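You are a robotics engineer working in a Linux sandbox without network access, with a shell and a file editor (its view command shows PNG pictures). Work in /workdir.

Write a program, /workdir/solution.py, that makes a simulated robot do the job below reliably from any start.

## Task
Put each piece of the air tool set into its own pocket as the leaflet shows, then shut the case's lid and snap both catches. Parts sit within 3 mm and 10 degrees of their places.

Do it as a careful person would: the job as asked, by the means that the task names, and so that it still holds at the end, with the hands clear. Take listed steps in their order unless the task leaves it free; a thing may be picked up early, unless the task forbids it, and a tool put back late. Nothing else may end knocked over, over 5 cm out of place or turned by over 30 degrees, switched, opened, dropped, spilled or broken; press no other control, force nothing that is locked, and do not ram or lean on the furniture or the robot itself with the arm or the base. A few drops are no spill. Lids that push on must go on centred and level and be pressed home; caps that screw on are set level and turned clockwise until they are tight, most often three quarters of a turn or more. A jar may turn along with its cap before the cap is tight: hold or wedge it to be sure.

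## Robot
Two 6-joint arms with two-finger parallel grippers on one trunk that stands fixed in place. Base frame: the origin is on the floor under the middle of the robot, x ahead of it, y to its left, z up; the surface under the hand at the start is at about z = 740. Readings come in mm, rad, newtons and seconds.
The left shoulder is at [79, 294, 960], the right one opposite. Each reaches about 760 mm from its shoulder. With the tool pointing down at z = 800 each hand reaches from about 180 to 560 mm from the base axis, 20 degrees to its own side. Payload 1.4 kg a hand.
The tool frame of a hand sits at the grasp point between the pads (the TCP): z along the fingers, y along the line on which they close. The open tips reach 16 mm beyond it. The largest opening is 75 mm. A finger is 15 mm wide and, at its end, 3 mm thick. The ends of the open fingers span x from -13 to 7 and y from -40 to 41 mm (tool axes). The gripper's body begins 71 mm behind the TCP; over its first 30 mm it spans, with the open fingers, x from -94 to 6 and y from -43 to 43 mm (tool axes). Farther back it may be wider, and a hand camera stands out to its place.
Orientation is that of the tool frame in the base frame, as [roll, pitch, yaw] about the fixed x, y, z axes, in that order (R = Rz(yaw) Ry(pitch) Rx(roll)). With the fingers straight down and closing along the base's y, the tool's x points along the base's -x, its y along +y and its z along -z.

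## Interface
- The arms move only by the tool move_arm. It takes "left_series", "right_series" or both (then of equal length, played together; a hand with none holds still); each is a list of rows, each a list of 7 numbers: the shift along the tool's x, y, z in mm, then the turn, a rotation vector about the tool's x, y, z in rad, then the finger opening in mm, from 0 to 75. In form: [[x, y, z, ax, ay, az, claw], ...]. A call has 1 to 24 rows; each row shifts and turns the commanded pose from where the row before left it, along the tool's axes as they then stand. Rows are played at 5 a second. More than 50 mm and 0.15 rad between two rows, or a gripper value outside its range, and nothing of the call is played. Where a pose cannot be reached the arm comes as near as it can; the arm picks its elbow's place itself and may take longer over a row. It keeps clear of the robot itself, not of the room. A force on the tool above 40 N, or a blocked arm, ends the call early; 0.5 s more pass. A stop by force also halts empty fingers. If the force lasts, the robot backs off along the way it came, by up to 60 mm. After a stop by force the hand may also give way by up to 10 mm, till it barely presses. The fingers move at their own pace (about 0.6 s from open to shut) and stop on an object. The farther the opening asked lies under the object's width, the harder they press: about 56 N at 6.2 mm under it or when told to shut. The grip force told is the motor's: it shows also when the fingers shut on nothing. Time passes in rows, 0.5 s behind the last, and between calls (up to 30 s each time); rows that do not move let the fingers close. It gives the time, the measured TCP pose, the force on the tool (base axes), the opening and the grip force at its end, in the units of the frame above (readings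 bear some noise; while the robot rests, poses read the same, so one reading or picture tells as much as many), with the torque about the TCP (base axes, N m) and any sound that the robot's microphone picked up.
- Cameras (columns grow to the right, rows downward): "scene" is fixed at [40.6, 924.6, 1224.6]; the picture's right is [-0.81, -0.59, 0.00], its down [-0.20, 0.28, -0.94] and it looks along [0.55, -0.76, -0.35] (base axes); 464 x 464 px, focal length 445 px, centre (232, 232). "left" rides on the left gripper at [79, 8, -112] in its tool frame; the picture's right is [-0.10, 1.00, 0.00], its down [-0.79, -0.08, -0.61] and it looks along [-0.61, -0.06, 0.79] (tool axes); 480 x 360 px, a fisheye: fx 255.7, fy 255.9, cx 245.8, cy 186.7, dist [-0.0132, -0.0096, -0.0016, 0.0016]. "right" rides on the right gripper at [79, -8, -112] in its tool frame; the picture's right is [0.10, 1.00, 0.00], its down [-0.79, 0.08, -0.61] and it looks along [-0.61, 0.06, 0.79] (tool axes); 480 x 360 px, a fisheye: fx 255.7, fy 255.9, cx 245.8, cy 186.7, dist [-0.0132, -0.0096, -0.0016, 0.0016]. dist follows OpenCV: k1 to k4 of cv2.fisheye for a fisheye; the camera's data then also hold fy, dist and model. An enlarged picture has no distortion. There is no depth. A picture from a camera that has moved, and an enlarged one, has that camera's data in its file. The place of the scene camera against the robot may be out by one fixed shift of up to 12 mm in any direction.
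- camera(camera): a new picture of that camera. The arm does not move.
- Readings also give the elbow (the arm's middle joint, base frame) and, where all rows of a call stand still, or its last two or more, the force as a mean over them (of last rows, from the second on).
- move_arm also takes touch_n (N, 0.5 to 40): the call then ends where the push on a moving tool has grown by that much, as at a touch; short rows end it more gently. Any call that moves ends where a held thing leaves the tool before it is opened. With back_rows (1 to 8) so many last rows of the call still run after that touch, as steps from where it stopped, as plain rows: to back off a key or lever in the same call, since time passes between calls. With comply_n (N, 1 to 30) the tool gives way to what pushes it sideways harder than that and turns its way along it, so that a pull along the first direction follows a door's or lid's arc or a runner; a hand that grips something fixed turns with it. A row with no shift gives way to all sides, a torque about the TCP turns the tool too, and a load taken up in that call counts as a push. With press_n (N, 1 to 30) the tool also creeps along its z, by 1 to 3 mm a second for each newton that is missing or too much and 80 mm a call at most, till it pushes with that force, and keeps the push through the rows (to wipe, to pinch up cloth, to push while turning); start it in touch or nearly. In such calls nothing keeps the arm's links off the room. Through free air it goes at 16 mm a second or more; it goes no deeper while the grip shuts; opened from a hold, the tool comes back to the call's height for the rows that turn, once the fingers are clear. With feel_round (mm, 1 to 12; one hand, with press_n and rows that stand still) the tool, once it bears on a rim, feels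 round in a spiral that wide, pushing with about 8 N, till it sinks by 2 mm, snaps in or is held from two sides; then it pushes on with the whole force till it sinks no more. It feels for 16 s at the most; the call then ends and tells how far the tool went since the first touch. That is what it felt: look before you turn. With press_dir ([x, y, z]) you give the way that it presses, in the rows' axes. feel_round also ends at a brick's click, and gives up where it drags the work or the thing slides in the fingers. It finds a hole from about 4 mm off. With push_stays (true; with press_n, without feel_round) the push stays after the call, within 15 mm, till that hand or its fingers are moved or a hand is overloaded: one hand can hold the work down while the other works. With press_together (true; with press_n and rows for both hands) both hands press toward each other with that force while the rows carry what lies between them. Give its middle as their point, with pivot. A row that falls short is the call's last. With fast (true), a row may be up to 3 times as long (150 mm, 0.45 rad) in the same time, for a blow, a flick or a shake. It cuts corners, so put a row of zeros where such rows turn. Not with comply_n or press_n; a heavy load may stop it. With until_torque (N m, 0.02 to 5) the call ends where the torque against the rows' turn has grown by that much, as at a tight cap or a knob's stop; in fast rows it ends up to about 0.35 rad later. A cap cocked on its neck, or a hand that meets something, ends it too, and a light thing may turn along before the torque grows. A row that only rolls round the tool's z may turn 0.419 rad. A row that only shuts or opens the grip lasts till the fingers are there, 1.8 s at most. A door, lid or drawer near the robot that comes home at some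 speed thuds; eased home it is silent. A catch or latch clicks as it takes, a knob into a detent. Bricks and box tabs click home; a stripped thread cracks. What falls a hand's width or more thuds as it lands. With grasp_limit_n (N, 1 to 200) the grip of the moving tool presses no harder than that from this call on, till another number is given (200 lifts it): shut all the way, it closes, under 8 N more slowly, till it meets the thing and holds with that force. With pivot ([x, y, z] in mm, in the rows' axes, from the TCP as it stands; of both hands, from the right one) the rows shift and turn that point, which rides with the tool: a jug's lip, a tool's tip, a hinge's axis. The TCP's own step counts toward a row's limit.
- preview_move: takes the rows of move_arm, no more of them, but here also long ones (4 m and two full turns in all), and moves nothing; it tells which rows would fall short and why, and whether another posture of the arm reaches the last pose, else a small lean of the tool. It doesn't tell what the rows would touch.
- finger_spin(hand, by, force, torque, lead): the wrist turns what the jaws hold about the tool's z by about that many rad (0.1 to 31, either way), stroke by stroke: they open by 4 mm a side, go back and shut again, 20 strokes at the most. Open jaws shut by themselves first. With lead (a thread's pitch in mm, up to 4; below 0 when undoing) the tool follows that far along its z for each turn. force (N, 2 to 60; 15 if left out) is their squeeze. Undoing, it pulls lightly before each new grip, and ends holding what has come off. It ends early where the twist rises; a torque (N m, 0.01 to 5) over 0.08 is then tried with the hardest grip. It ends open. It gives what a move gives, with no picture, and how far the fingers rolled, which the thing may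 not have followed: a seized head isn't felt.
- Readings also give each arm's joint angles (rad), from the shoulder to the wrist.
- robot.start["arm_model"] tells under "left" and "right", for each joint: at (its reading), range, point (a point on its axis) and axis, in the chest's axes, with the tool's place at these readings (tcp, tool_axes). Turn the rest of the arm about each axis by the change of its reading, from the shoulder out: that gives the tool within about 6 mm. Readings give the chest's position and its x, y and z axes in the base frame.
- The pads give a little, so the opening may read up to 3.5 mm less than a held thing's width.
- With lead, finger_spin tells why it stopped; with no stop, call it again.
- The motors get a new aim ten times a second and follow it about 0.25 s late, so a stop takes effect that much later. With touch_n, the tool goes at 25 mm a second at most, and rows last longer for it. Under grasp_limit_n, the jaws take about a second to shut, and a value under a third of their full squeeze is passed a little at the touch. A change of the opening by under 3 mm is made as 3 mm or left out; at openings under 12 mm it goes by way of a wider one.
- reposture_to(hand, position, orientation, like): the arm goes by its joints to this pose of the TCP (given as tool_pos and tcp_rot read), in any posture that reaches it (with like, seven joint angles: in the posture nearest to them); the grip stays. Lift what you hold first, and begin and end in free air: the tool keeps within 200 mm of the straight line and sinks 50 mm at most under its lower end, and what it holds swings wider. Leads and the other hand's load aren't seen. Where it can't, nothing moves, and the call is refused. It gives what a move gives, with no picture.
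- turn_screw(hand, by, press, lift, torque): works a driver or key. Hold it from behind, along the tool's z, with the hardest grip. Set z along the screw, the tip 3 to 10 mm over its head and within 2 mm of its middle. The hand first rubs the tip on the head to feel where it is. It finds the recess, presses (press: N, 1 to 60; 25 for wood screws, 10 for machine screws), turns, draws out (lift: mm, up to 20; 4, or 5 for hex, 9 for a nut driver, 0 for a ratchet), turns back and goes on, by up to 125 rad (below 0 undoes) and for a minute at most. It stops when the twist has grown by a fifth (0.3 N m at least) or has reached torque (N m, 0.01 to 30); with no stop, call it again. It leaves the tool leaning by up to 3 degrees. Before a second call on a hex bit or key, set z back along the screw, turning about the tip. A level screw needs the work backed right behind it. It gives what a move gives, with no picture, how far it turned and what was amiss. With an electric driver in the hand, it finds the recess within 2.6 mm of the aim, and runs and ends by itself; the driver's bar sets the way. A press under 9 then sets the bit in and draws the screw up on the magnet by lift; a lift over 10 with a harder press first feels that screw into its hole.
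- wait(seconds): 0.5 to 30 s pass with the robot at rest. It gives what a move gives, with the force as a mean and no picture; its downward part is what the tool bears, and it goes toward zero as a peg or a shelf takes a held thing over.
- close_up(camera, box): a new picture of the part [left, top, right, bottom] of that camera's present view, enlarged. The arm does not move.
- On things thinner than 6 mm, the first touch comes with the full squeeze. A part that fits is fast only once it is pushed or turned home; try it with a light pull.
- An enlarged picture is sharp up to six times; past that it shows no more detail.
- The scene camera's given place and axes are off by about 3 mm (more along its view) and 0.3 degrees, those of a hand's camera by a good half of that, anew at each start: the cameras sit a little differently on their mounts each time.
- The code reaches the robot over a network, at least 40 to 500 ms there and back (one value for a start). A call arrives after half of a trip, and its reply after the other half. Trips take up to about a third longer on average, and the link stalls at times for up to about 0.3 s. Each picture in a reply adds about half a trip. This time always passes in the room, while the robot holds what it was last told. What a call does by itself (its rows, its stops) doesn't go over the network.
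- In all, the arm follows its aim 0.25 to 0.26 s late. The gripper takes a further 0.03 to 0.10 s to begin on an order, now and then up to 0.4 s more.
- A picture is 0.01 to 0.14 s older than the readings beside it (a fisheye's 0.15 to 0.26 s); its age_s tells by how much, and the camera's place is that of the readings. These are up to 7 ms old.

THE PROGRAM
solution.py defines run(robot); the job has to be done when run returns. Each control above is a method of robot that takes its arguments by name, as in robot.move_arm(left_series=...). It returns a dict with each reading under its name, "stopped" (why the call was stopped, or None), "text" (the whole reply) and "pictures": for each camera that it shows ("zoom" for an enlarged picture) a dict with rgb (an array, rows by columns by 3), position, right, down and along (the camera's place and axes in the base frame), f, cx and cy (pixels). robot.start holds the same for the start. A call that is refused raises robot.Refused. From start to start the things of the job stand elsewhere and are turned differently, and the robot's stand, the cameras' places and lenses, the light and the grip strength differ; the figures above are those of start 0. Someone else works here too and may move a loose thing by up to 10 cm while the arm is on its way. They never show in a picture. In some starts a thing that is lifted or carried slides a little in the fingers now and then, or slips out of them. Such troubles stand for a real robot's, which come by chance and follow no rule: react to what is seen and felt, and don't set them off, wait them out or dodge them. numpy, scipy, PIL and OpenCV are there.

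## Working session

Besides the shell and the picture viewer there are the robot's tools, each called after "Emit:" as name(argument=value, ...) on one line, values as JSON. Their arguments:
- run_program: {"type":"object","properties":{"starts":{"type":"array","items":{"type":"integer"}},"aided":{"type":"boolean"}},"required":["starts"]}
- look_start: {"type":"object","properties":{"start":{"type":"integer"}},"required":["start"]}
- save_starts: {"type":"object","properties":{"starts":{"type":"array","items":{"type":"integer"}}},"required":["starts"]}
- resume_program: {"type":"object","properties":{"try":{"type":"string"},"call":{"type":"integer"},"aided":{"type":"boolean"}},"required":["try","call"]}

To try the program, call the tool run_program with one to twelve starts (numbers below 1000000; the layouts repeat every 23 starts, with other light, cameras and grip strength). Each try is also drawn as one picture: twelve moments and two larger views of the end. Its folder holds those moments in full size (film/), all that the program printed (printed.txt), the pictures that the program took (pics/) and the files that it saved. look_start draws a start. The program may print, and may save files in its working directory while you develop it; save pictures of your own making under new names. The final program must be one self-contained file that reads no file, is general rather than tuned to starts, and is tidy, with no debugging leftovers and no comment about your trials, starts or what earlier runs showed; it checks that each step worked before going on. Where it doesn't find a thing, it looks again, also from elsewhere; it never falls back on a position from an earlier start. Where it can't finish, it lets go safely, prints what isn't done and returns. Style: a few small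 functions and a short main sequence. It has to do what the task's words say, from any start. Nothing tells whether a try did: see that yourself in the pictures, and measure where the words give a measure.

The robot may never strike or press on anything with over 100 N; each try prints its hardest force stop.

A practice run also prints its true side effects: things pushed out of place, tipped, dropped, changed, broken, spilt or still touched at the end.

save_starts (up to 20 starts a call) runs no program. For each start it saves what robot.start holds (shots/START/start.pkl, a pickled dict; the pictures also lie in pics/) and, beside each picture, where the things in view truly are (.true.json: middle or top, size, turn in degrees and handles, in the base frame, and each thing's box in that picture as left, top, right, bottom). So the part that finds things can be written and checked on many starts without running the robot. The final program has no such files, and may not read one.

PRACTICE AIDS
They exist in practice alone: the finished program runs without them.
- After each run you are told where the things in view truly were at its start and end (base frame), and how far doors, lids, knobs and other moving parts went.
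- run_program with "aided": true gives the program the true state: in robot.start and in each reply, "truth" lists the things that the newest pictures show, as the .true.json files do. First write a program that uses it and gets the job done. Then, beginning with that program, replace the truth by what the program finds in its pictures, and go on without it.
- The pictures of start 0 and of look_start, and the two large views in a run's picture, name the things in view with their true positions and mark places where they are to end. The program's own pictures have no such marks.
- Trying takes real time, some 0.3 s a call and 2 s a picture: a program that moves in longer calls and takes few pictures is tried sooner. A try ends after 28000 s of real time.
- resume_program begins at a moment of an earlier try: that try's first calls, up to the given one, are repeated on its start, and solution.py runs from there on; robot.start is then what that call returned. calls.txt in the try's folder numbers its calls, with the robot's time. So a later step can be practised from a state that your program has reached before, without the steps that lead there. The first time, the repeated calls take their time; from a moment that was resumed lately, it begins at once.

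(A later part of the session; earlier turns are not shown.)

Emit:
run_program(starts=[1001,1002,1003,1004,1005,1006,1007,1008,1009,1010,1011,1012], aided=false)

```text
start 1001: the program ran to its end; ended at 1520 s after 573 calls; force stops 0; side effects: none; picture: runs/064_start1001/film.png
truly, at the start (base frame, mm): blow gun middle [511.0, 217.0, 751.0], turned -151.0 degrees; dial gauge middle [742.0, -122.0, 752.0], turned 82.0 degrees; thread tape roll middle [342.0, -504.0, 749.0], turned 157.0 degrees; tire chuck middle [385.0, 225.0, 749.0], turned -103.0 degrees; quick coupler middle [422.0, -435.0, 762.0], turned -84.0 degrees; hex reducer middle [497.0, -315.0, 755.0], turned -156.0 degrees; quick coupler middle [507.0, -263.0, 762.0], turned -171.0 degrees; hex reducer middle [384.0, -294.0, 755.0], turned 48.0 degrees; steel nipple middle [307.0, -352.0, 760.0], turned -119.0 degrees; steel nipple middle [651.0, -386.0, 760.0], turned 53.0 degrees; steel nipple middle [625.0, -280.0, 760.0], turned 140.0 degrees; tee connector middle [480.0, 339.0, 748.0], turned 11.0 degrees; elbow connector middle [626.0, 128.0, 748.0], turned 31.0 degrees; straight connector middle [681.0, 43.0, 748.0], turned -22.0 degrees; left case catch middle [346.0, 35.0, 757.0], turned to 60.0 degrees (shut 0.0, open 60.0); air tool case middle [451.0, -50.0, 752.0], turned -90.0 degrees
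truly, at the end (base frame, mm): blow gun middle [477.0, 14.0, 766.0], turned -90.0 degrees; dial gauge middle [483.0, -88.0, 766.0], turned -90.0 degrees; thread tape roll middle [494.0, -151.0, 767.0], turned -63.0 degrees; tire chuck middle [388.0, 24.0, 768.0], turned -90.0 degrees; quick coupler middle [435.0, -162.0, 770.0], turned -44.0 degrees; hex reducer middle [435.0, -122.0, 772.0], turned -150.0 degrees; quick coupler middle [389.0, -163.0, 770.0], turned -171.0 degrees; hex reducer middle [389.0, -122.0, 772.0], turned 30.0 degrees; steel nipple middle [405.0, -52.0, 774.0], turned -29.0 degrees; steel nipple middle [385.0, -82.0, 774.0], turned 91.0 degrees; steel nipple middle [423.0, -84.0, 774.0], turned -150.0 degrees; tee connector middle [467.0, -10.0, 767.0], turned -90.0 degrees; elbow connector middle [424.0, -13.0, 767.0], turned -90.0 degrees; straight connector middle [418.0, 47.0, 768.0], turned -89.0 degrees
truly, parts that move: left case catch turns from 0 (shut) to 60 (open) degrees: 60 at the start, 0.1 to 60 on the way, 0.1 at the end; right case catch turns from 0 (shut) to 60 (open) degrees: 60 at the start, -0 to 60 on the way, -0 at the end; clear case lid turns from 0 (shut) to 108 (open) degrees: 108 at the start, -0 to 108 on the way, -0 at the end
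Setback: the straight connector slipped out of the jaws.
The case is packed, shut and snapped.

start 1002: the program ran to its end; ended at 946 s after 452 calls; force stops 0; side effects: none; picture: runs/064_start1002/film.png
truly, at the start (base frame, mm): blow gun middle [700.0, 273.0, 751.0], turned 144.0 degrees; dial gauge middle [469.0, -226.0, 752.0], turned -9.0 degrees; thread tape roll middle [623.0, -481.0, 749.0], turned 123.0 degrees; tire chuck middle [441.0, 254.0, 749.0], turned -129.0 degrees; quick coupler middle [448.0, -357.0, 762.0], turned -140.0 degrees; hex reducer middle [612.0, -201.0, 755.0], turned -118.0 degrees; quick coupler middle [553.0, -248.0, 762.0], turned 87.0 degrees; hex reducer middle [433.0, -460.0, 755.0], turned -176.0 degrees; steel nipple middle [578.0, -356.0, 760.0], turned -57.0 degrees; steel nipple middle [718.0, -228.0, 760.0], turned -136.0 degrees; steel nipple middle [701.0, -375.0, 760.0], turned -174.0 degrees; tee connector middle [574.0, 215.0, 748.0], turned 45.0 degrees; elbow connector middle [531.0, 306.0, 748.0], turned -85.0 degrees; straight connector middle [476.0, 365.0, 748.0], turned 33.0 degrees; right case catch middle [446.0, -85.0, 757.0], turned to 60.0 degrees (shut 0.0, open 60.0)
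truly, at the end (base frame, mm): blow gun middle [585.0, 64.0, 766.0], turned -90.0 degrees; dial gauge middle [590.0, -38.0, 766.0], turned -90.0 degrees; thread tape roll middle [601.0, -102.0, 767.0], turned 163.0 degrees; tire chuck middle [493.0, 72.0, 768.0], turned -90.0 degrees; quick coupler middle [542.0, -112.0, 770.0], turned -100.0 degrees; hex reducer middle [543.0, -72.0, 772.0], turned -152.0 degrees; quick coupler middle [495.0, -112.0, 770.0], turned 107.0 degrees; hex reducer middle [495.0, -72.0, 772.0], turned -150.0 degrees; steel nipple middle [492.0, -34.0, 774.0], turned 30.0 degrees; steel nipple middle [511.0, -3.0, 774.0], turned -90.0 degrees; steel nipple middle [529.0, -33.0, 774.0], turned -91.0 degrees; tee connector middle [573.0, 42.0, 767.0], turned -90.0 degrees; elbow connector middle [531.0, 36.0, 767.0], turned -90.0 degrees; straight connector middle [525.0, 98.0, 768.0], turned 90.0 degrees
truly, parts that move: right case catch turns from 0 (shut) to 60 (open) degrees: 60 at the start, 0.1 to 60 on the way, 0.1 at the end; left case catch turns from 0 (shut) to 60 (open) degrees: 60 at the start, -0 to 60 on the way, -0 at the end; clear case lid turns from 0 (shut) to 108 (open) degrees: 108 at the start, -0 to 108 on the way, -0 at the end
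The case is packed, shut and snapped.

start 1003: the program ran to its end; ended at 1366 s after 599 calls; force stops 0; side effects: none; picture: runs/064_start1003/film.png
truly, at the start (base frame, mm): blow gun middle [579.0, 314.0, 751.0], turned 63.0 degrees; dial gauge middle [639.0, -84.0, 752.0], turned -153.0 degrees; thread tape roll middle [412.0, -430.0, 749.0], turned -147.0 degrees; tire chuck middle [310.0, 354.0, 749.0], turned -95.0 degrees; quick coupler middle [477.0, -158.0, 762.0], turned -91.0 degrees; hex reducer middle [295.0, 128.0, 755.0], turned -114.0 degrees; quick coupler middle [649.0, -208.0, 762.0], turned -14.0 degrees; hex reducer middle [539.0, -292.0, 755.0], turned 32.0 degrees; steel nipple middle [787.0, -264.0, 760.0], turned 129.0 degrees; steel nipple middle [505.0, -355.0, 760.0], turned 37.0 degrees; steel nipple middle [338.0, -183.0, 760.0], turned 103.0 degrees; tee connector middle [434.0, 422.0, 748.0], turned 59.0 degrees; elbow connector middle [530.0, 457.0, 748.0], turned -12.0 degrees; straight connector middle [428.0, 256.0, 748.0], turned -38.0 degrees; left case catch middle [346.0, 135.0, 757.0], turned to 60.0 degrees (shut 0.0, open 60.0); air tool case middle [452.0, 50.0, 752.0], turned -90.0 degrees
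truly, at the end (base frame, mm): blow gun middle [484.0, 115.0, 766.0], turned -90.0 degrees; dial gauge middle [490.0, 11.0, 766.0], turned -91.0 degrees; thread tape roll middle [502.0, -52.0, 767.0], turned -128.0 degrees; tire chuck middle [395.0, 124.0, 768.0], turned -90.0 degrees; quick coupler middle [397.0, -62.0, 770.0], turned -71.0 degrees; hex reducer middle [443.0, -22.0, 772.0], turned -149.0 degrees; quick coupler middle [443.0, -62.0, 770.0], turned 6.0 degrees; hex reducer middle [395.0, -22.0, 772.0], turned 90.0 degrees; steel nipple middle [410.0, 48.0, 774.0], turned -90.0 degrees; steel nipple middle [393.0, 17.0, 774.0], turned 91.0 degrees; steel nipple middle [429.0, 17.0, 774.0], turned 150.0 degrees; tee connector middle [473.0, 92.0, 767.0], turned -93.0 degrees; elbow connector middle [430.0, 87.0, 767.0], turned -90.0 degrees; straight connector middle [424.0, 147.0, 768.0], turned -90.0 degrees
truly, parts that move: left case catch turns from 0 (shut) to 60 (open) degrees: 60 at the start, 0.1 to 60 on the way, 0.1 at the end; right case catch turns from 0 (shut) to 60 (open) degrees: 60 at the start, -0 to 60 on the way, -0 at the end; clear case lid turns from 0 (shut) to 108 (open) degrees: 108 at the start, -0 to 108 on the way, -0 at the end
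Setback: the tee connector does not go into its pocket.
The case is packed, shut and snapped.

start 1004: the program ran to its end; ended at 938 s after 395 calls; force stops 0; side effects: none; picture: runs/064_start1004/film.png
truly, at the start (base frame, mm): blow gun middle [503.0, 297.0, 751.0], turned 2.0 degrees; dial gauge middle [608.0, -124.0, 752.0], turned 177.0 degrees; thread tape roll middle [552.0, -255.0, 749.0], turned -174.0 degrees; tire chuck middle [363.0, 357.0, 749.0], turned -89.0 degrees; quick coupler middle [693.0, -180.0, 762.0], turned 2.0 degrees; hex reducer middle [428.0, -174.0, 755.0], turned -49.0 degrees; quick coupler middle [322.0, -196.0, 762.0], turned -160.0 degrees; hex reducer middle [375.0, -156.0, 755.0], turned -109.0 degrees; steel nipple middle [453.0, -305.0, 760.0], turned 83.0 degrees; steel nipple middle [362.0, -244.0, 760.0], turned -22.0 degrees; steel nipple middle [508.0, -357.0, 760.0], turned -74.0 degrees; tee connector middle [580.0, 384.0, 748.0], turned -62.0 degrees; elbow connector middle [293.0, 181.0, 748.0], turned -115.0 degrees; straight connector middle [462.0, 380.0, 748.0], turned 155.0 degrees; left case catch middle [346.0, 135.0, 757.0], turned to 60.0 degrees (shut 0.0, open 60.0); air tool case middle [452.0, 50.0, 752.0], turned -90.0 degrees
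truly, at the end (base frame, mm): blow gun middle [484.0, 114.0, 766.0], turned -90.0 degrees; dial gauge middle [490.0, 11.0, 766.0], turned -92.0 degrees; thread tape roll middle [501.0, -52.0, 767.0], turned -174.0 degrees; tire chuck middle [392.0, 122.0, 768.0], turned -90.0 degrees; quick coupler middle [444.0, -62.0, 770.0], turned 20.0 degrees; hex reducer middle [396.0, -22.0, 772.0], turned -30.0 degrees; quick coupler middle [397.0, -62.0, 770.0], turned -100.0 degrees; hex reducer middle [444.0, -23.0, 772.0], turned 150.0 degrees; steel nipple middle [392.0, 16.0, 774.0], turned 151.0 degrees; steel nipple middle [429.0, 17.0, 774.0], turned 31.0 degrees; steel nipple middle [410.0, 48.0, 774.0], turned -29.0 degrees; tee connector middle [474.0, 91.0, 767.0], turned -90.0 degrees; elbow connector middle [430.0, 87.0, 767.0], turned -90.0 degrees; straight connector middle [424.0, 149.0, 768.0], turned 90.0 degrees
truly, parts that move: left case catch turns from 0 (shut) to 60 (open) degrees: 60 at the start, -0 to 60 on the way, -0 at the end; right case catch turns from 0 (shut) to 60 (open) degrees: 60 at the start, -0 to 60 on the way, -0 at the end; clear case lid turns from 0 (shut) to 108 (open) degrees: 108 at the start, -0 to 108 on the way, -0 at the end
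The case is packed, shut and snapped.

start 1005: the program ran to its end; ended at 1373 s after 537 calls; force stops 0; side effects: none; picture: runs/064_start1005/film.png
truly, at the start (base frame, mm): blow gun middle [447.0, 197.0, 751.0], turned -3.0 degrees; dial gauge middle [460.0, -558.0, 752.0], turned 124.0 degrees; thread tape roll middle [312.0, -264.0, 749.0], turned -40.0 degrees; tire chuck middle [310.0, 255.0, 749.0], turned -83.0 degrees; quick coupler middle [368.0, -403.0, 762.0], turned 86.0 degrees; hex reducer middle [405.0, -248.0, 755.0], turned -69.0 degrees; quick coupler middle [254.0, -507.0, 762.0], turned 24.0 degrees; hex reducer middle [471.0, -296.0, 755.0], turned 158.0 degrees; steel nipple middle [260.0, -189.0, 760.0], turned 35.0 degrees; steel nipple middle [243.0, -343.0, 760.0], turned 51.0 degrees; steel nipple middle [460.0, -468.0, 760.0], turned -52.0 degrees; tee connector middle [634.0, 265.0, 748.0], turned 165.0 degrees; elbow connector middle [550.0, -98.0, 748.0], turned -101.0 degrees; straight connector middle [262.0, 161.0, 748.0], turned 177.0 degrees; left case catch middle [296.0, 35.0, 757.0], turned to 60.0 degrees (shut 0.0, open 60.0); right case catch middle [296.0, -135.0, 757.0], turned to 60.0 degrees (shut 0.0, open 60.0)
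truly, at the end (base frame, mm): blow gun middle [432.0, 14.0, 766.0], turned -90.0 degrees; dial gauge middle [437.0, -88.0, 766.0], turned -92.0 degrees; thread tape roll middle [448.0, -152.0, 767.0], turned 63.0 degrees; tire chuck middle [341.0, 22.0, 768.0], turned -91.0 degrees; quick coupler middle [390.0, -162.0, 770.0], turned 105.0 degrees; hex reducer middle [390.0, -121.0, 772.0], turned -90.0 degrees; quick coupler middle [343.0, -163.0, 770.0], turned 86.0 degrees; hex reducer middle [344.0, -121.0, 772.0], turned 150.0 degrees; steel nipple middle [359.0, -51.0, 774.0], turned 90.0 degrees; steel nipple middle [378.0, -84.0, 774.0], turned 150.0 degrees; steel nipple middle [339.0, -83.0, 774.0], turned -30.0 degrees; tee connector middle [422.0, -8.0, 767.0], turned -90.0 degrees; elbow connector middle [377.0, -15.0, 767.0], turned -91.0 degrees; straight connector middle [374.0, 48.0, 768.0], turned 90.0 degrees
truly, parts that move: left case catch turns from 0 (shut) to 60 (open) degrees: 60 at the start, -0 to 60 on the way, -0 at the end; right case catch turns from 0 (shut) to 60 (open) degrees: 60 at the start, -0 to 60 on the way, -0 at the end; clear case lid turns from 0 (shut) to 108 (open) degrees: 108 at the start, -0 to 108 on the way, -0 at the end
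Setback: the steel nipple slipped out of the jaws.
The case is packed, shut and snapped.

start 1006: the program ran to its end; ended at 1155 s after 516 calls; force stops 0; side effects: none; picture: runs/064_start1006/film.png
truly, at the start (base frame, mm): blow gun middle [532.0, 231.0, 751.0], turned 96.0 degrees; dial gauge middle [513.0, -433.0, 752.0], turned 55.0 degrees; thread tape roll middle [601.0, -117.0, 749.0], turned 53.0 degrees; tire chuck middle [392.0, 330.0, 749.0], turned -72.0 degrees; quick coupler middle [518.0, -281.0, 762.0], turned -110.0 degrees; hex reducer middle [251.0, -60.0, 755.0], turned 128.0 degrees; quick coupler middle [336.0, -229.0, 762.0], turned 162.0 degrees; hex reducer middle [276.0, -434.0, 755.0], turned -116.0 degrees; steel nipple middle [324.0, -298.0, 760.0], turned -51.0 degrees; steel nipple middle [299.0, -186.0, 760.0], turned -70.0 degrees; steel nipple middle [405.0, -393.0, 760.0], turned -165.0 degrees; tee connector middle [277.0, 378.0, 748.0], turned -81.0 degrees; elbow connector middle [334.0, 199.0, 748.0], turned 26.0 degrees; straight connector middle [260.0, 56.0, 748.0], turned 18.0 degrees; right case catch middle [296.0, -85.0, 757.0], turned to 60.0 degrees (shut 0.0, open 60.0); air tool case middle [402.0, 0.0, 752.0], turned -90.0 degrees
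truly, at the end (base frame, mm): blow gun middle [434.0, 63.0, 766.0], turned -91.0 degrees; dial gauge middle [439.0, -39.0, 766.0], turned -90.0 degrees; thread tape roll middle [451.0, -103.0, 767.0], turned 134.0 degrees; tire chuck middle [341.0, 74.0, 768.0], turned -90.0 degrees; quick coupler middle [392.0, -113.0, 770.0], turned -71.0 degrees; hex reducer middle [345.0, -72.0, 772.0], turned 90.0 degrees; quick coupler middle [345.0, -111.0, 770.0], turned 162.0 degrees; hex reducer middle [392.0, -72.0, 772.0], turned -90.0 degrees; steel nipple middle [360.0, -2.0, 774.0], turned 29.0 degrees; steel nipple middle [380.0, -33.0, 774.0], turned -30.0 degrees; steel nipple middle [342.0, -34.0, 774.0], turned -90.0 degrees; tee connector middle [424.0, 42.0, 767.0], turned -90.0 degrees; elbow connector middle [379.0, 36.0, 767.0], turned -90.0 degrees; straight connector middle [376.0, 99.0, 768.0], turned 90.0 degrees
truly, parts that move: right case catch turns from 0 (shut) to 60 (open) degrees: 60 at the start, -0 to 60 on the way, -0 at the end; left case catch turns from 0 (shut) to 60 (open) degrees: 60 at the start, -0 to 60 on the way, -0 at the end; clear case lid turns from 0 (shut) to 108 (open) degrees: 108 at the start, -0 to 108 on the way, -0 at the end
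Setback: the blow gun slipped out of the jaws.
The case is packed, shut and snapped.

start 1007: the program ran to its end; ended at 1075 s after 514 calls; force stops 0; side effects: none; picture: runs/064_start1007/film.png
truly, at the start (base frame, mm): blow gun middle [640.0, 198.0, 751.0], turned 160.0 degrees; dial gauge middle [477.0, -320.0, 752.0], turned 169.0 degrees; thread tape roll middle [699.0, -529.0, 749.0], turned -137.0 degrees; tire chuck middle [433.0, 249.0, 749.0], turned -115.0 degrees; quick coupler middle [569.0, -427.0, 762.0], turned -65.0 degrees; hex reducer middle [350.0, -141.0, 755.0], turned 107.0 degrees; quick coupler middle [441.0, -439.0, 762.0], turned -74.0 degrees; hex reducer middle [692.0, -203.0, 755.0], turned 75.0 degrees; steel nipple middle [413.0, -250.0, 760.0], turned 54.0 degrees; steel nipple middle [363.0, -379.0, 760.0], turned 43.0 degrees; steel nipple middle [666.0, -341.0, 760.0], turned 174.0 degrees; tee connector middle [487.0, 140.0, 748.0], turned -8.0 degrees; elbow connector middle [394.0, 336.0, 748.0], turned -91.0 degrees; straight connector middle [414.0, 156.0, 748.0], turned 141.0 degrees; left case catch middle [396.0, 35.0, 757.0], turned to 60.0 degrees (shut 0.0, open 60.0); air tool case middle [501.0, -50.0, 752.0], turned -90.0 degrees
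truly, at the end (base frame, mm): blow gun middle [536.0, 13.0, 766.0], turned -90.0 degrees; dial gauge middle [540.0, -88.0, 766.0], turned -92.0 degrees; thread tape roll middle [550.0, -153.0, 767.0], turned -97.0 degrees; tire chuck middle [444.0, 23.0, 768.0], turned -90.0 degrees; quick coupler middle [445.0, -163.0, 770.0], turned -25.0 degrees; hex reducer middle [492.0, -122.0, 772.0], turned 89.0 degrees; quick coupler middle [493.0, -163.0, 770.0], turned -35.0 degrees; hex reducer middle [446.0, -122.0, 772.0], turned 30.0 degrees; steel nipple middle [479.0, -83.0, 774.0], turned 30.0 degrees; steel nipple middle [441.0, -83.0, 774.0], turned 30.0 degrees; steel nipple middle [460.0, -52.0, 774.0], turned 89.0 degrees; tee connector middle [522.0, -8.0, 767.0], turned -90.0 degrees; elbow connector middle [479.0, -14.0, 767.0], turned -88.0 degrees; straight connector middle [475.0, 49.0, 768.0], turned 90.0 degrees
truly, parts that move: left case catch turns from 0 (shut) to 60 (open) degrees: 60 at the start, -0 to 60 on the way, -0 at the end; right case catch turns from 0 (shut) to 60 (open) degrees: 60 at the start, -0 to 60 on the way, -0 at the end; clear case lid turns from 0 (shut) to 108 (open) degrees: 108 at the start, -0 to 108 on the way, -0 at the end
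Setback: the tire chuck slipped out of the jaws.
The case is packed, shut and snapped.

start 1008: the program ran to its end; ended at 1127 s after 498 calls; force stops 0; side effects: none; picture: runs/064_start1008/film.png
truly, at the start (base frame, mm): blow gun middle [671.0, 312.0, 751.0], turned -102.0 degrees; dial gauge middle [727.0, -107.0, 752.0], turned -19.0 degrees; thread tape roll middle [599.0, -257.0, 749.0], turned 152.0 degrees; tire chuck middle [465.0, 335.0, 749.0], turned -99.0 degrees; quick coupler middle [428.0, -299.0, 762.0], turned 84.0 degrees; hex reducer middle [421.0, 12.0, 755.0], turned -112.0 degrees; quick coupler middle [492.0, -426.0, 762.0], turned 145.0 degrees; hex reducer middle [482.0, -290.0, 755.0], turned -138.0 degrees; steel nipple middle [419.0, -175.0, 760.0], turned -147.0 degrees; steel nipple middle [676.0, -189.0, 760.0], turned 16.0 degrees; steel nipple middle [580.0, -365.0, 760.0], turned -3.0 degrees; tee connector middle [442.0, 203.0, 748.0], turned -112.0 degrees; elbow connector middle [526.0, 299.0, 748.0], turned -150.0 degrees; straight connector middle [567.0, 374.0, 748.0], turned 86.0 degrees; left case catch middle [446.0, 85.0, 757.0], turned to 60.0 degrees (shut 0.0, open 60.0); air tool case middle [552.0, 0.0, 752.0], turned -90.0 degrees
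truly, at the end (base frame, mm): blow gun middle [576.0, 65.0, 766.0], turned -90.0 degrees; dial gauge middle [583.0, -36.0, 766.0], turned -89.0 degrees; thread tape roll middle [595.0, -100.0, 767.0], turned 175.0 degrees; tire chuck middle [485.0, 75.0, 768.0], turned -89.0 degrees; quick coupler middle [489.0, -111.0, 770.0], turned 103.0 degrees; hex reducer middle [490.0, -71.0, 772.0], turned -149.0 degrees; quick coupler middle [536.0, -110.0, 770.0], turned -174.0 degrees; hex reducer middle [536.0, -70.0, 772.0], turned -150.0 degrees; steel nipple middle [522.0, -32.0, 774.0], turned -148.0 degrees; steel nipple middle [503.0, -1.0, 774.0], turned 31.0 degrees; steel nipple middle [484.0, -32.0, 774.0], turned 91.0 degrees; tee connector middle [565.0, 44.0, 767.0], turned -89.0 degrees; elbow connector middle [521.0, 38.0, 767.0], turned -90.0 degrees; straight connector middle [516.0, 100.0, 768.0], turned 91.0 degrees
truly, parts that move: left case catch turns from 0 (shut) to 60 (open) degrees: 60 at the start, -0 to 60 on the way, -0 at the end; right case catch turns from 0 (shut) to 60 (open) degrees: 60 at the start, 0.1 to 60 on the way, 0.1 at the end; clear case lid turns from 0 (shut) to 108 (open) degrees: 108 at the start, -0 to 108 on the way, -0 at the end
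The case is packed, shut and snapped.

start 1009: the program ran to its end; ended at 984 s after 430 calls; force stops 0; side effects: none; picture: runs/064_start1009/film.png
truly, at the start (base frame, mm): blow gun middle [552.0, 285.0, 751.0], turned -11.0 degrees; dial gauge middle [325.0, -298.0, 752.0], turned -125.0 degrees; thread tape roll middle [510.0, -396.0, 749.0], turned 169.0 degrees; tire chuck middle [428.0, 178.0, 749.0], turned -99.0 degrees; quick coupler middle [649.0, -18.0, 762.0], turned 134.0 degrees; hex reducer middle [565.0, -533.0, 755.0], turned -175.0 degrees; quick coupler middle [475.0, -256.0, 762.0], turned -120.0 degrees; hex reducer middle [582.0, -391.0, 755.0], turned -119.0 degrees; steel nipple middle [417.0, -397.0, 760.0], turned -140.0 degrees; steel nipple middle [404.0, -261.0, 760.0], turned 125.0 degrees; steel nipple middle [407.0, -339.0, 760.0], turned 167.0 degrees; tee connector middle [379.0, 298.0, 748.0], turned 24.0 degrees; elbow connector middle [573.0, 147.0, 748.0], turned 176.0 degrees; straight connector middle [333.0, 134.0, 748.0], turned -20.0 degrees; left case catch middle [346.0, 35.0, 757.0], turned to 60.0 degrees (shut 0.0, open 60.0); air tool case middle [451.0, -50.0, 752.0], turned -90.0 degrees
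truly, at the end (base frame, mm): blow gun middle [484.0, 14.0, 766.0], turned -90.0 degrees; dial gauge middle [490.0, -88.0, 766.0], turned -90.0 degrees; thread tape roll middle [500.0, -152.0, 767.0], turned -170.0 degrees; tire chuck middle [391.0, 23.0, 768.0], turned -90.0 degrees; quick coupler middle [396.0, -161.0, 770.0], turned 154.0 degrees; hex reducer middle [442.0, -122.0, 772.0], turned -150.0 degrees; quick coupler middle [443.0, -162.0, 770.0], turned -119.0 degrees; hex reducer middle [396.0, -123.0, 772.0], turned -90.0 degrees; steel nipple middle [411.0, -53.0, 774.0], turned -150.0 degrees; steel nipple middle [429.0, -84.0, 774.0], turned 90.0 degrees; steel nipple middle [391.0, -83.0, 774.0], turned 150.0 degrees; tee connector middle [472.0, -9.0, 767.0], turned -90.0 degrees; elbow connector middle [429.0, -15.0, 767.0], turned -89.0 degrees; straight connector middle [424.0, 48.0, 768.0], turned -90.0 degrees
truly, parts that move: left case catch turns from 0 (shut) to 60 (open) degrees: 60 at the start, 0.1 to 60 on the way, 0.1 at the end; right case catch turns from 0 (shut) to 60 (open) degrees: 60 at the start, -0 to 60 on the way, -0 at the end; clear case lid turns from 0 (shut) to 108 (open) degrees: 108 at the start, -0 to 108 on the way, -0 at the end
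The case is packed, shut and snapped.

start 1010: the program ran to its end; ended at 1683 s after 745 calls; force stops 0; side effects: none; picture: runs/064_start1010/film.png
truly, at the start (base frame, mm): blow gun middle [627.0, 319.0, 751.0], turned 39.0 degrees; dial gauge middle [564.0, -380.0, 752.0], turned 11.0 degrees; thread tape roll middle [502.0, -550.0, 749.0], turned -69.0 degrees; tire chuck middle [494.0, 192.0, 749.0], turned -128.0 degrees; quick coupler middle [760.0, -381.0, 762.0], turned 101.0 degrees; hex reducer middle [348.0, -230.0, 755.0], turned 43.0 degrees; quick coupler middle [373.0, -450.0, 762.0], turned 120.0 degrees; hex reducer middle [669.0, -199.0, 755.0], turned 35.0 degrees; steel nipple middle [399.0, -339.0, 760.0], turned -82.0 degrees; steel nipple middle [424.0, -414.0, 760.0], turned -174.0 degrees; steel nipple middle [693.0, -323.0, 760.0], turned -83.0 degrees; tee connector middle [405.0, 152.0, 748.0], turned 33.0 degrees; elbow connector middle [421.0, 289.0, 748.0], turned -1.0 degrees; straight connector middle [690.0, 82.0, 748.0], turned 96.0 degrees; left case catch middle [396.0, -15.0, 757.0], turned to 60.0 degrees (shut 0.0, open 60.0); air tool case middle [501.0, -100.0, 752.0], turned -90.0 degrees
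truly, at the end (base frame, mm): blow gun middle [531.0, -36.0, 766.0], turned -89.0 degrees; dial gauge middle [537.0, -137.0, 766.0], turned -89.0 degrees; thread tape roll middle [549.0, -200.0, 767.0], turned -29.0 degrees; tire chuck middle [438.0, -29.0, 768.0], turned -90.0 degrees; quick coupler middle [444.0, -214.0, 770.0], turned 122.0 degrees; hex reducer middle [491.0, -173.0, 772.0], turned 30.0 degrees; quick coupler middle [492.0, -213.0, 770.0], turned 161.0 degrees; hex reducer middle [443.0, -173.0, 772.0], turned 30.0 degrees; steel nipple middle [477.0, -134.0, 774.0], turned -89.0 degrees; steel nipple middle [459.0, -102.0, 774.0], turned -93.0 degrees; steel nipple middle [440.0, -133.0, 774.0], turned -90.0 degrees; tee connector middle [521.0, -59.0, 767.0], turned -90.0 degrees; elbow connector middle [477.0, -63.0, 767.0], turned -90.0 degrees; straight connector middle [471.0, -3.0, 768.0], turned 90.0 degrees
truly, parts that move: left case catch turns from 0 (shut) to 60 (open) degrees: 60 at the start, -0 to 60 on the way, -0 at the end; right case catch turns from 0 (shut) to 60 (open) degrees: 60 at the start, -0 to 60 on the way, -0 at the end; clear case lid turns from 0 (shut) to 108 (open) degrees: 108 at the start, -0 to 108 on the way, -0 at the end
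Setback: the tire chuck slipped out of the jaws.
Setback: the tire chuck slipped out of the jaws.
The case is packed, shut and snapped.

start 1011: the program ran to its end; ended at 1091 s after 502 calls; force stops 0; side effects: none; picture: runs/064_start1011/film.png
truly, at the start (base frame, mm): blow gun middle [663.0, 316.0, 751.0], turned 158.0 degrees; dial gauge middle [501.0, -312.0, 752.0], turned 102.0 degrees; thread tape roll middle [664.0, -25.0, 749.0], turned -159.0 degrees; tire chuck middle [523.0, 381.0, 749.0], turned -121.0 degrees; quick coupler middle [406.0, -106.0, 762.0], turned 148.0 degrees; hex reducer middle [332.0, -6.0, 755.0], turned -163.0 degrees; quick coupler middle [543.0, -226.0, 762.0], turned 49.0 degrees; hex reducer middle [368.0, -238.0, 755.0], turned -14.0 degrees; steel nipple middle [432.0, -227.0, 760.0], turned -26.0 degrees; steel nipple middle [598.0, -149.0, 760.0], turned 96.0 degrees; steel nipple middle [651.0, -228.0, 760.0], turned -100.0 degrees; tee connector middle [590.0, 603.0, 748.0], turned 69.0 degrees; elbow connector middle [448.0, 491.0, 748.0], turned 33.0 degrees; straight connector middle [622.0, 466.0, 748.0], turned 75.0 degrees; left case catch middle [396.0, 185.0, 757.0], turned to 60.0 degrees (shut 0.0, open 60.0); right case catch middle [396.0, 15.0, 757.0], turned to 60.0 degrees (shut 0.0, open 60.0)
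truly, at the end (base frame, mm): blow gun middle [527.0, 165.0, 766.0], turned -90.0 degrees; dial gauge middle [532.0, 63.0, 766.0], turned -93.0 degrees; thread tape roll middle [543.0, 0.0, 767.0], turned -125.0 degrees; tire chuck middle [438.0, 175.0, 768.0], turned -90.0 degrees; quick coupler middle [437.0, -10.0, 770.0], turned 149.0 degrees; hex reducer middle [438.0, 29.0, 772.0], turned -150.0 degrees; quick coupler middle [484.0, -10.0, 770.0], turned 68.0 degrees; hex reducer middle [485.0, 30.0, 772.0], turned 30.0 degrees; steel nipple middle [472.0, 69.0, 774.0], turned 30.0 degrees; steel nipple middle [453.0, 99.0, 774.0], turned 150.0 degrees; steel nipple middle [434.0, 68.0, 774.0], turned -31.0 degrees; tee connector middle [516.0, 142.0, 767.0], turned -90.0 degrees; elbow connector middle [472.0, 138.0, 767.0], turned -90.0 degrees; straight connector middle [468.0, 199.0, 768.0], turned 90.0 degrees; left case catch middle [402.0, 187.0, 764.0], turned to -0.0 degrees (shut 0.0, open 60.0)
truly, parts that move: left case catch turns from 0 (shut) to 60 (open) degrees: 60 at the start, -0 to 60 on the way, -0 at the end; right case catch turns from 0 (shut) to 60 (open) degrees: 60 at the start, -0 to 60 on the way, -0 at the end; clear case lid turns from 0 (shut) to 108 (open) degrees: 108 at the start, -0 to 108 on the way, -0 at the end
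The case is packed, shut and snapped.

start 1012: the program ran to its end; ended at 974 s after 374 calls; force stops 0; side effects: none; picture: runs/064_start1012/film.png
truly, at the start (base frame, mm): blow gun middle [572.0, 222.0, 751.0], turned -126.0 degrees; dial gauge middle [402.0, -404.0, 752.0], turned -106.0 degrees; thread tape roll middle [334.0, -261.0, 749.0], turned 44.0 degrees; tire chuck middle [381.0, 187.0, 749.0], turned -83.0 degrees; quick coupler middle [438.0, -475.0, 762.0], turned -139.0 degrees; hex reducer middle [502.0, -338.0, 755.0], turned -112.0 degrees; quick coupler middle [422.0, -235.0, 762.0], turned 79.0 degrees; hex reducer middle [388.0, -562.0, 755.0], turned -29.0 degrees; steel nipple middle [533.0, -224.0, 760.0], turned 174.0 degrees; steel nipple middle [477.0, -286.0, 760.0], turned 15.0 degrees; steel nipple middle [352.0, -470.0, 760.0], turned -169.0 degrees; tee connector middle [309.0, 181.0, 748.0], turned -68.0 degrees; elbow connector middle [483.0, 343.0, 748.0], turned 121.0 degrees; straight connector middle [313.0, 79.0, 748.0], turned 123.0 degrees; left case catch middle [346.0, 35.0, 757.0], turned to 60.0 degrees (shut 0.0, open 60.0); air tool case middle [451.0, -50.0, 752.0], turned -90.0 degrees
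truly, at the end (base frame, mm): blow gun middle [484.0, 14.0, 766.0], turned -90.0 degrees; dial gauge middle [489.0, -89.0, 766.0], turned -90.0 degrees; thread tape roll middle [501.0, -153.0, 767.0], turned 145.0 degrees; tire chuck middle [393.0, 23.0, 768.0], turned -90.0 degrees; quick coupler middle [442.0, -162.0, 770.0], turned -99.0 degrees; hex reducer middle [396.0, -123.0, 772.0], turned -90.0 degrees; quick coupler middle [395.0, -163.0, 770.0], turned 59.0 degrees; hex reducer middle [442.0, -122.0, 772.0], turned -30.0 degrees; steel nipple middle [429.0, -83.0, 774.0], turned -150.0 degrees; steel nipple middle [392.0, -84.0, 774.0], turned 90.0 degrees; steel nipple middle [411.0, -53.0, 774.0], turned -32.0 degrees; tee connector middle [474.0, -10.0, 767.0], turned -90.0 degrees; elbow connector middle [428.0, -12.0, 767.0], turned -90.0 degrees; straight connector middle [424.0, 48.0, 768.0], turned 90.0 degrees
truly, parts that move: left case catch turns from 0 (shut) to 60 (open) degrees: 60 at the start, 0.1 to 60 on the way, 0.1 at the end; right case catch turns from 0 (shut) to 60 (open) degrees: 60 at the start, -0 to 60 on the way, -0 at the end; clear case lid turns from 0 (shut) to 108 (open) degrees: 108 at the start, -0 to 108 on the way, -0 at the end
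The case is packed, shut and snapped.
```

```bash
cd /workdir; ls; ls runs | tail -15; wc -l solution.py; ls runs/064_start1001; tail -50 runs/064_start1001/printed.txt
```

```text
build.py
dev
n
notes.txt
pics
py
runs
shots
solution.py
src
start0
tmp
063_start93
063_start96
063_start98
064_start1001
064_start1002
064_start1003
064_start1004
064_start1005
064_start1006
064_start1007
064_start1008
064_start1009
064_start1010
064_start1011
064_start1012
2141 solution.py
calls.txt
film
film.png
pics
printed.txt
solution.py
Setback: the straight connector slipped out of the jaws.
The case is packed, shut and snapped.
```

```bash
cd /workdir; cmp solution.py runs/064_start1001/solution.py && echo same; ls runs/064_start1001/film; for d in runs/064_*; do echo $d; cat $d/printed.txt; done; cat notes.txt | head -50
```

```text
same
00_0s.png
01_41s.png
02_92s.png
03_136s.png
04_229s.png
05_326s.png
06_533s.png
07_739s.png
08_925s.png
09_1104s.png
10_1366s.png
11_1520s.png
runs/064_start1001
Setback: the straight connector slipped out of the jaws.
The case is packed, shut and snapped.
runs/064_start1002
The case is packed, shut and snapped.
runs/064_start1003
Setback: the tee connector does not go into its pocket.
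The case is packed, shut and snapped.
runs/064_start1004
The case is packed, shut and snapped.
runs/064_start1005
Setback: the steel nipple slipped out of the jaws.
The case is packed, shut and snapped.
runs/064_start1006
Setback: the blow gun slipped out of the jaws.
The case is packed, shut and snapped.
runs/064_start1007
Setback: the tire chuck slipped out of the jaws.
The case is packed, shut and snapped.
runs/064_start1008
The case is packed, shut and snapped.
runs/064_start1009
The case is packed, shut and snapped.
runs/064_start1010
Setback: the tire chuck slipped out of the jaws.
Setback: the tire chuck slipped out of the jaws.
The case is packed, shut and snapped.
runs/064_start1011
The case is packed, shut and snapped.
runs/064_start1012
The case is packed, shut and snapped.
[232] >> 781.26 (0, True) pitch -62.00 tip 28.00 axis [-0.1 -0.1 12.3] q2 0.57 belly 7.77 strain 8.25 3.57
[232] >> 784.26 (0, True) pitch -62.00 tip 28.00 axis [-0.1 -0.1 12.3] q2 0.49 belly 7.77 strain 12.46 3.11
[232] >> 787.26 (0, True) pitch -63.40 tip 31.30 axis [ 2.8 -0.1 13.7] q2 0.51 belly 6.98 strain 12.01 3.51
[232] >> 789.26 (0, True) pitch -64.10 tip 31.30 axis [ 2.8 -0.1 13.8] q2 0.50 belly 4.93 strain 14.37 3.29
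[232] >> 791.26 (0, True) pitch -64.80 tip 31.30 axis [ 2.3 -0.1 14.9] q2 0.52 belly 2.90 strain 15.05 3.23
[232] >> 792.26 (0, True) pitch -64.80 tip 31.30 axis [ 2.3 -0.1 14.9] q2 0.50 belly 2.90 strain 16.67 3.01
[232] >> 793.26 (0, True) pitch -65.50 tip 31.30 axis [ 1.8 -0.1 16. ] q2 0.55 belly 0.87 strain 16.07 3.24
[232] >> 794.26 (0, True) pitch -65.50 tip 31.30 axis [ 1.8 -0.1 16. ] q2 0.52 belly 0.87 strain 17.32 2.76
[232] >> 795.26 (0, True) pitch -65.50 tip 31.30 axis [ 1.8 -0.1 16. ] q2 0.49 belly 0.87 strain 19.06 2.98
[232] >> 796.26 (0, True) pitch -65.50 tip 31.30 axis [ 1.8 -0.1 16. ] q2 0.46 belly 0.87 strain 22.76 3.22
[232] >> 797.26 None
[232] >> 798.26 None
[232] >> 799.26 None
```

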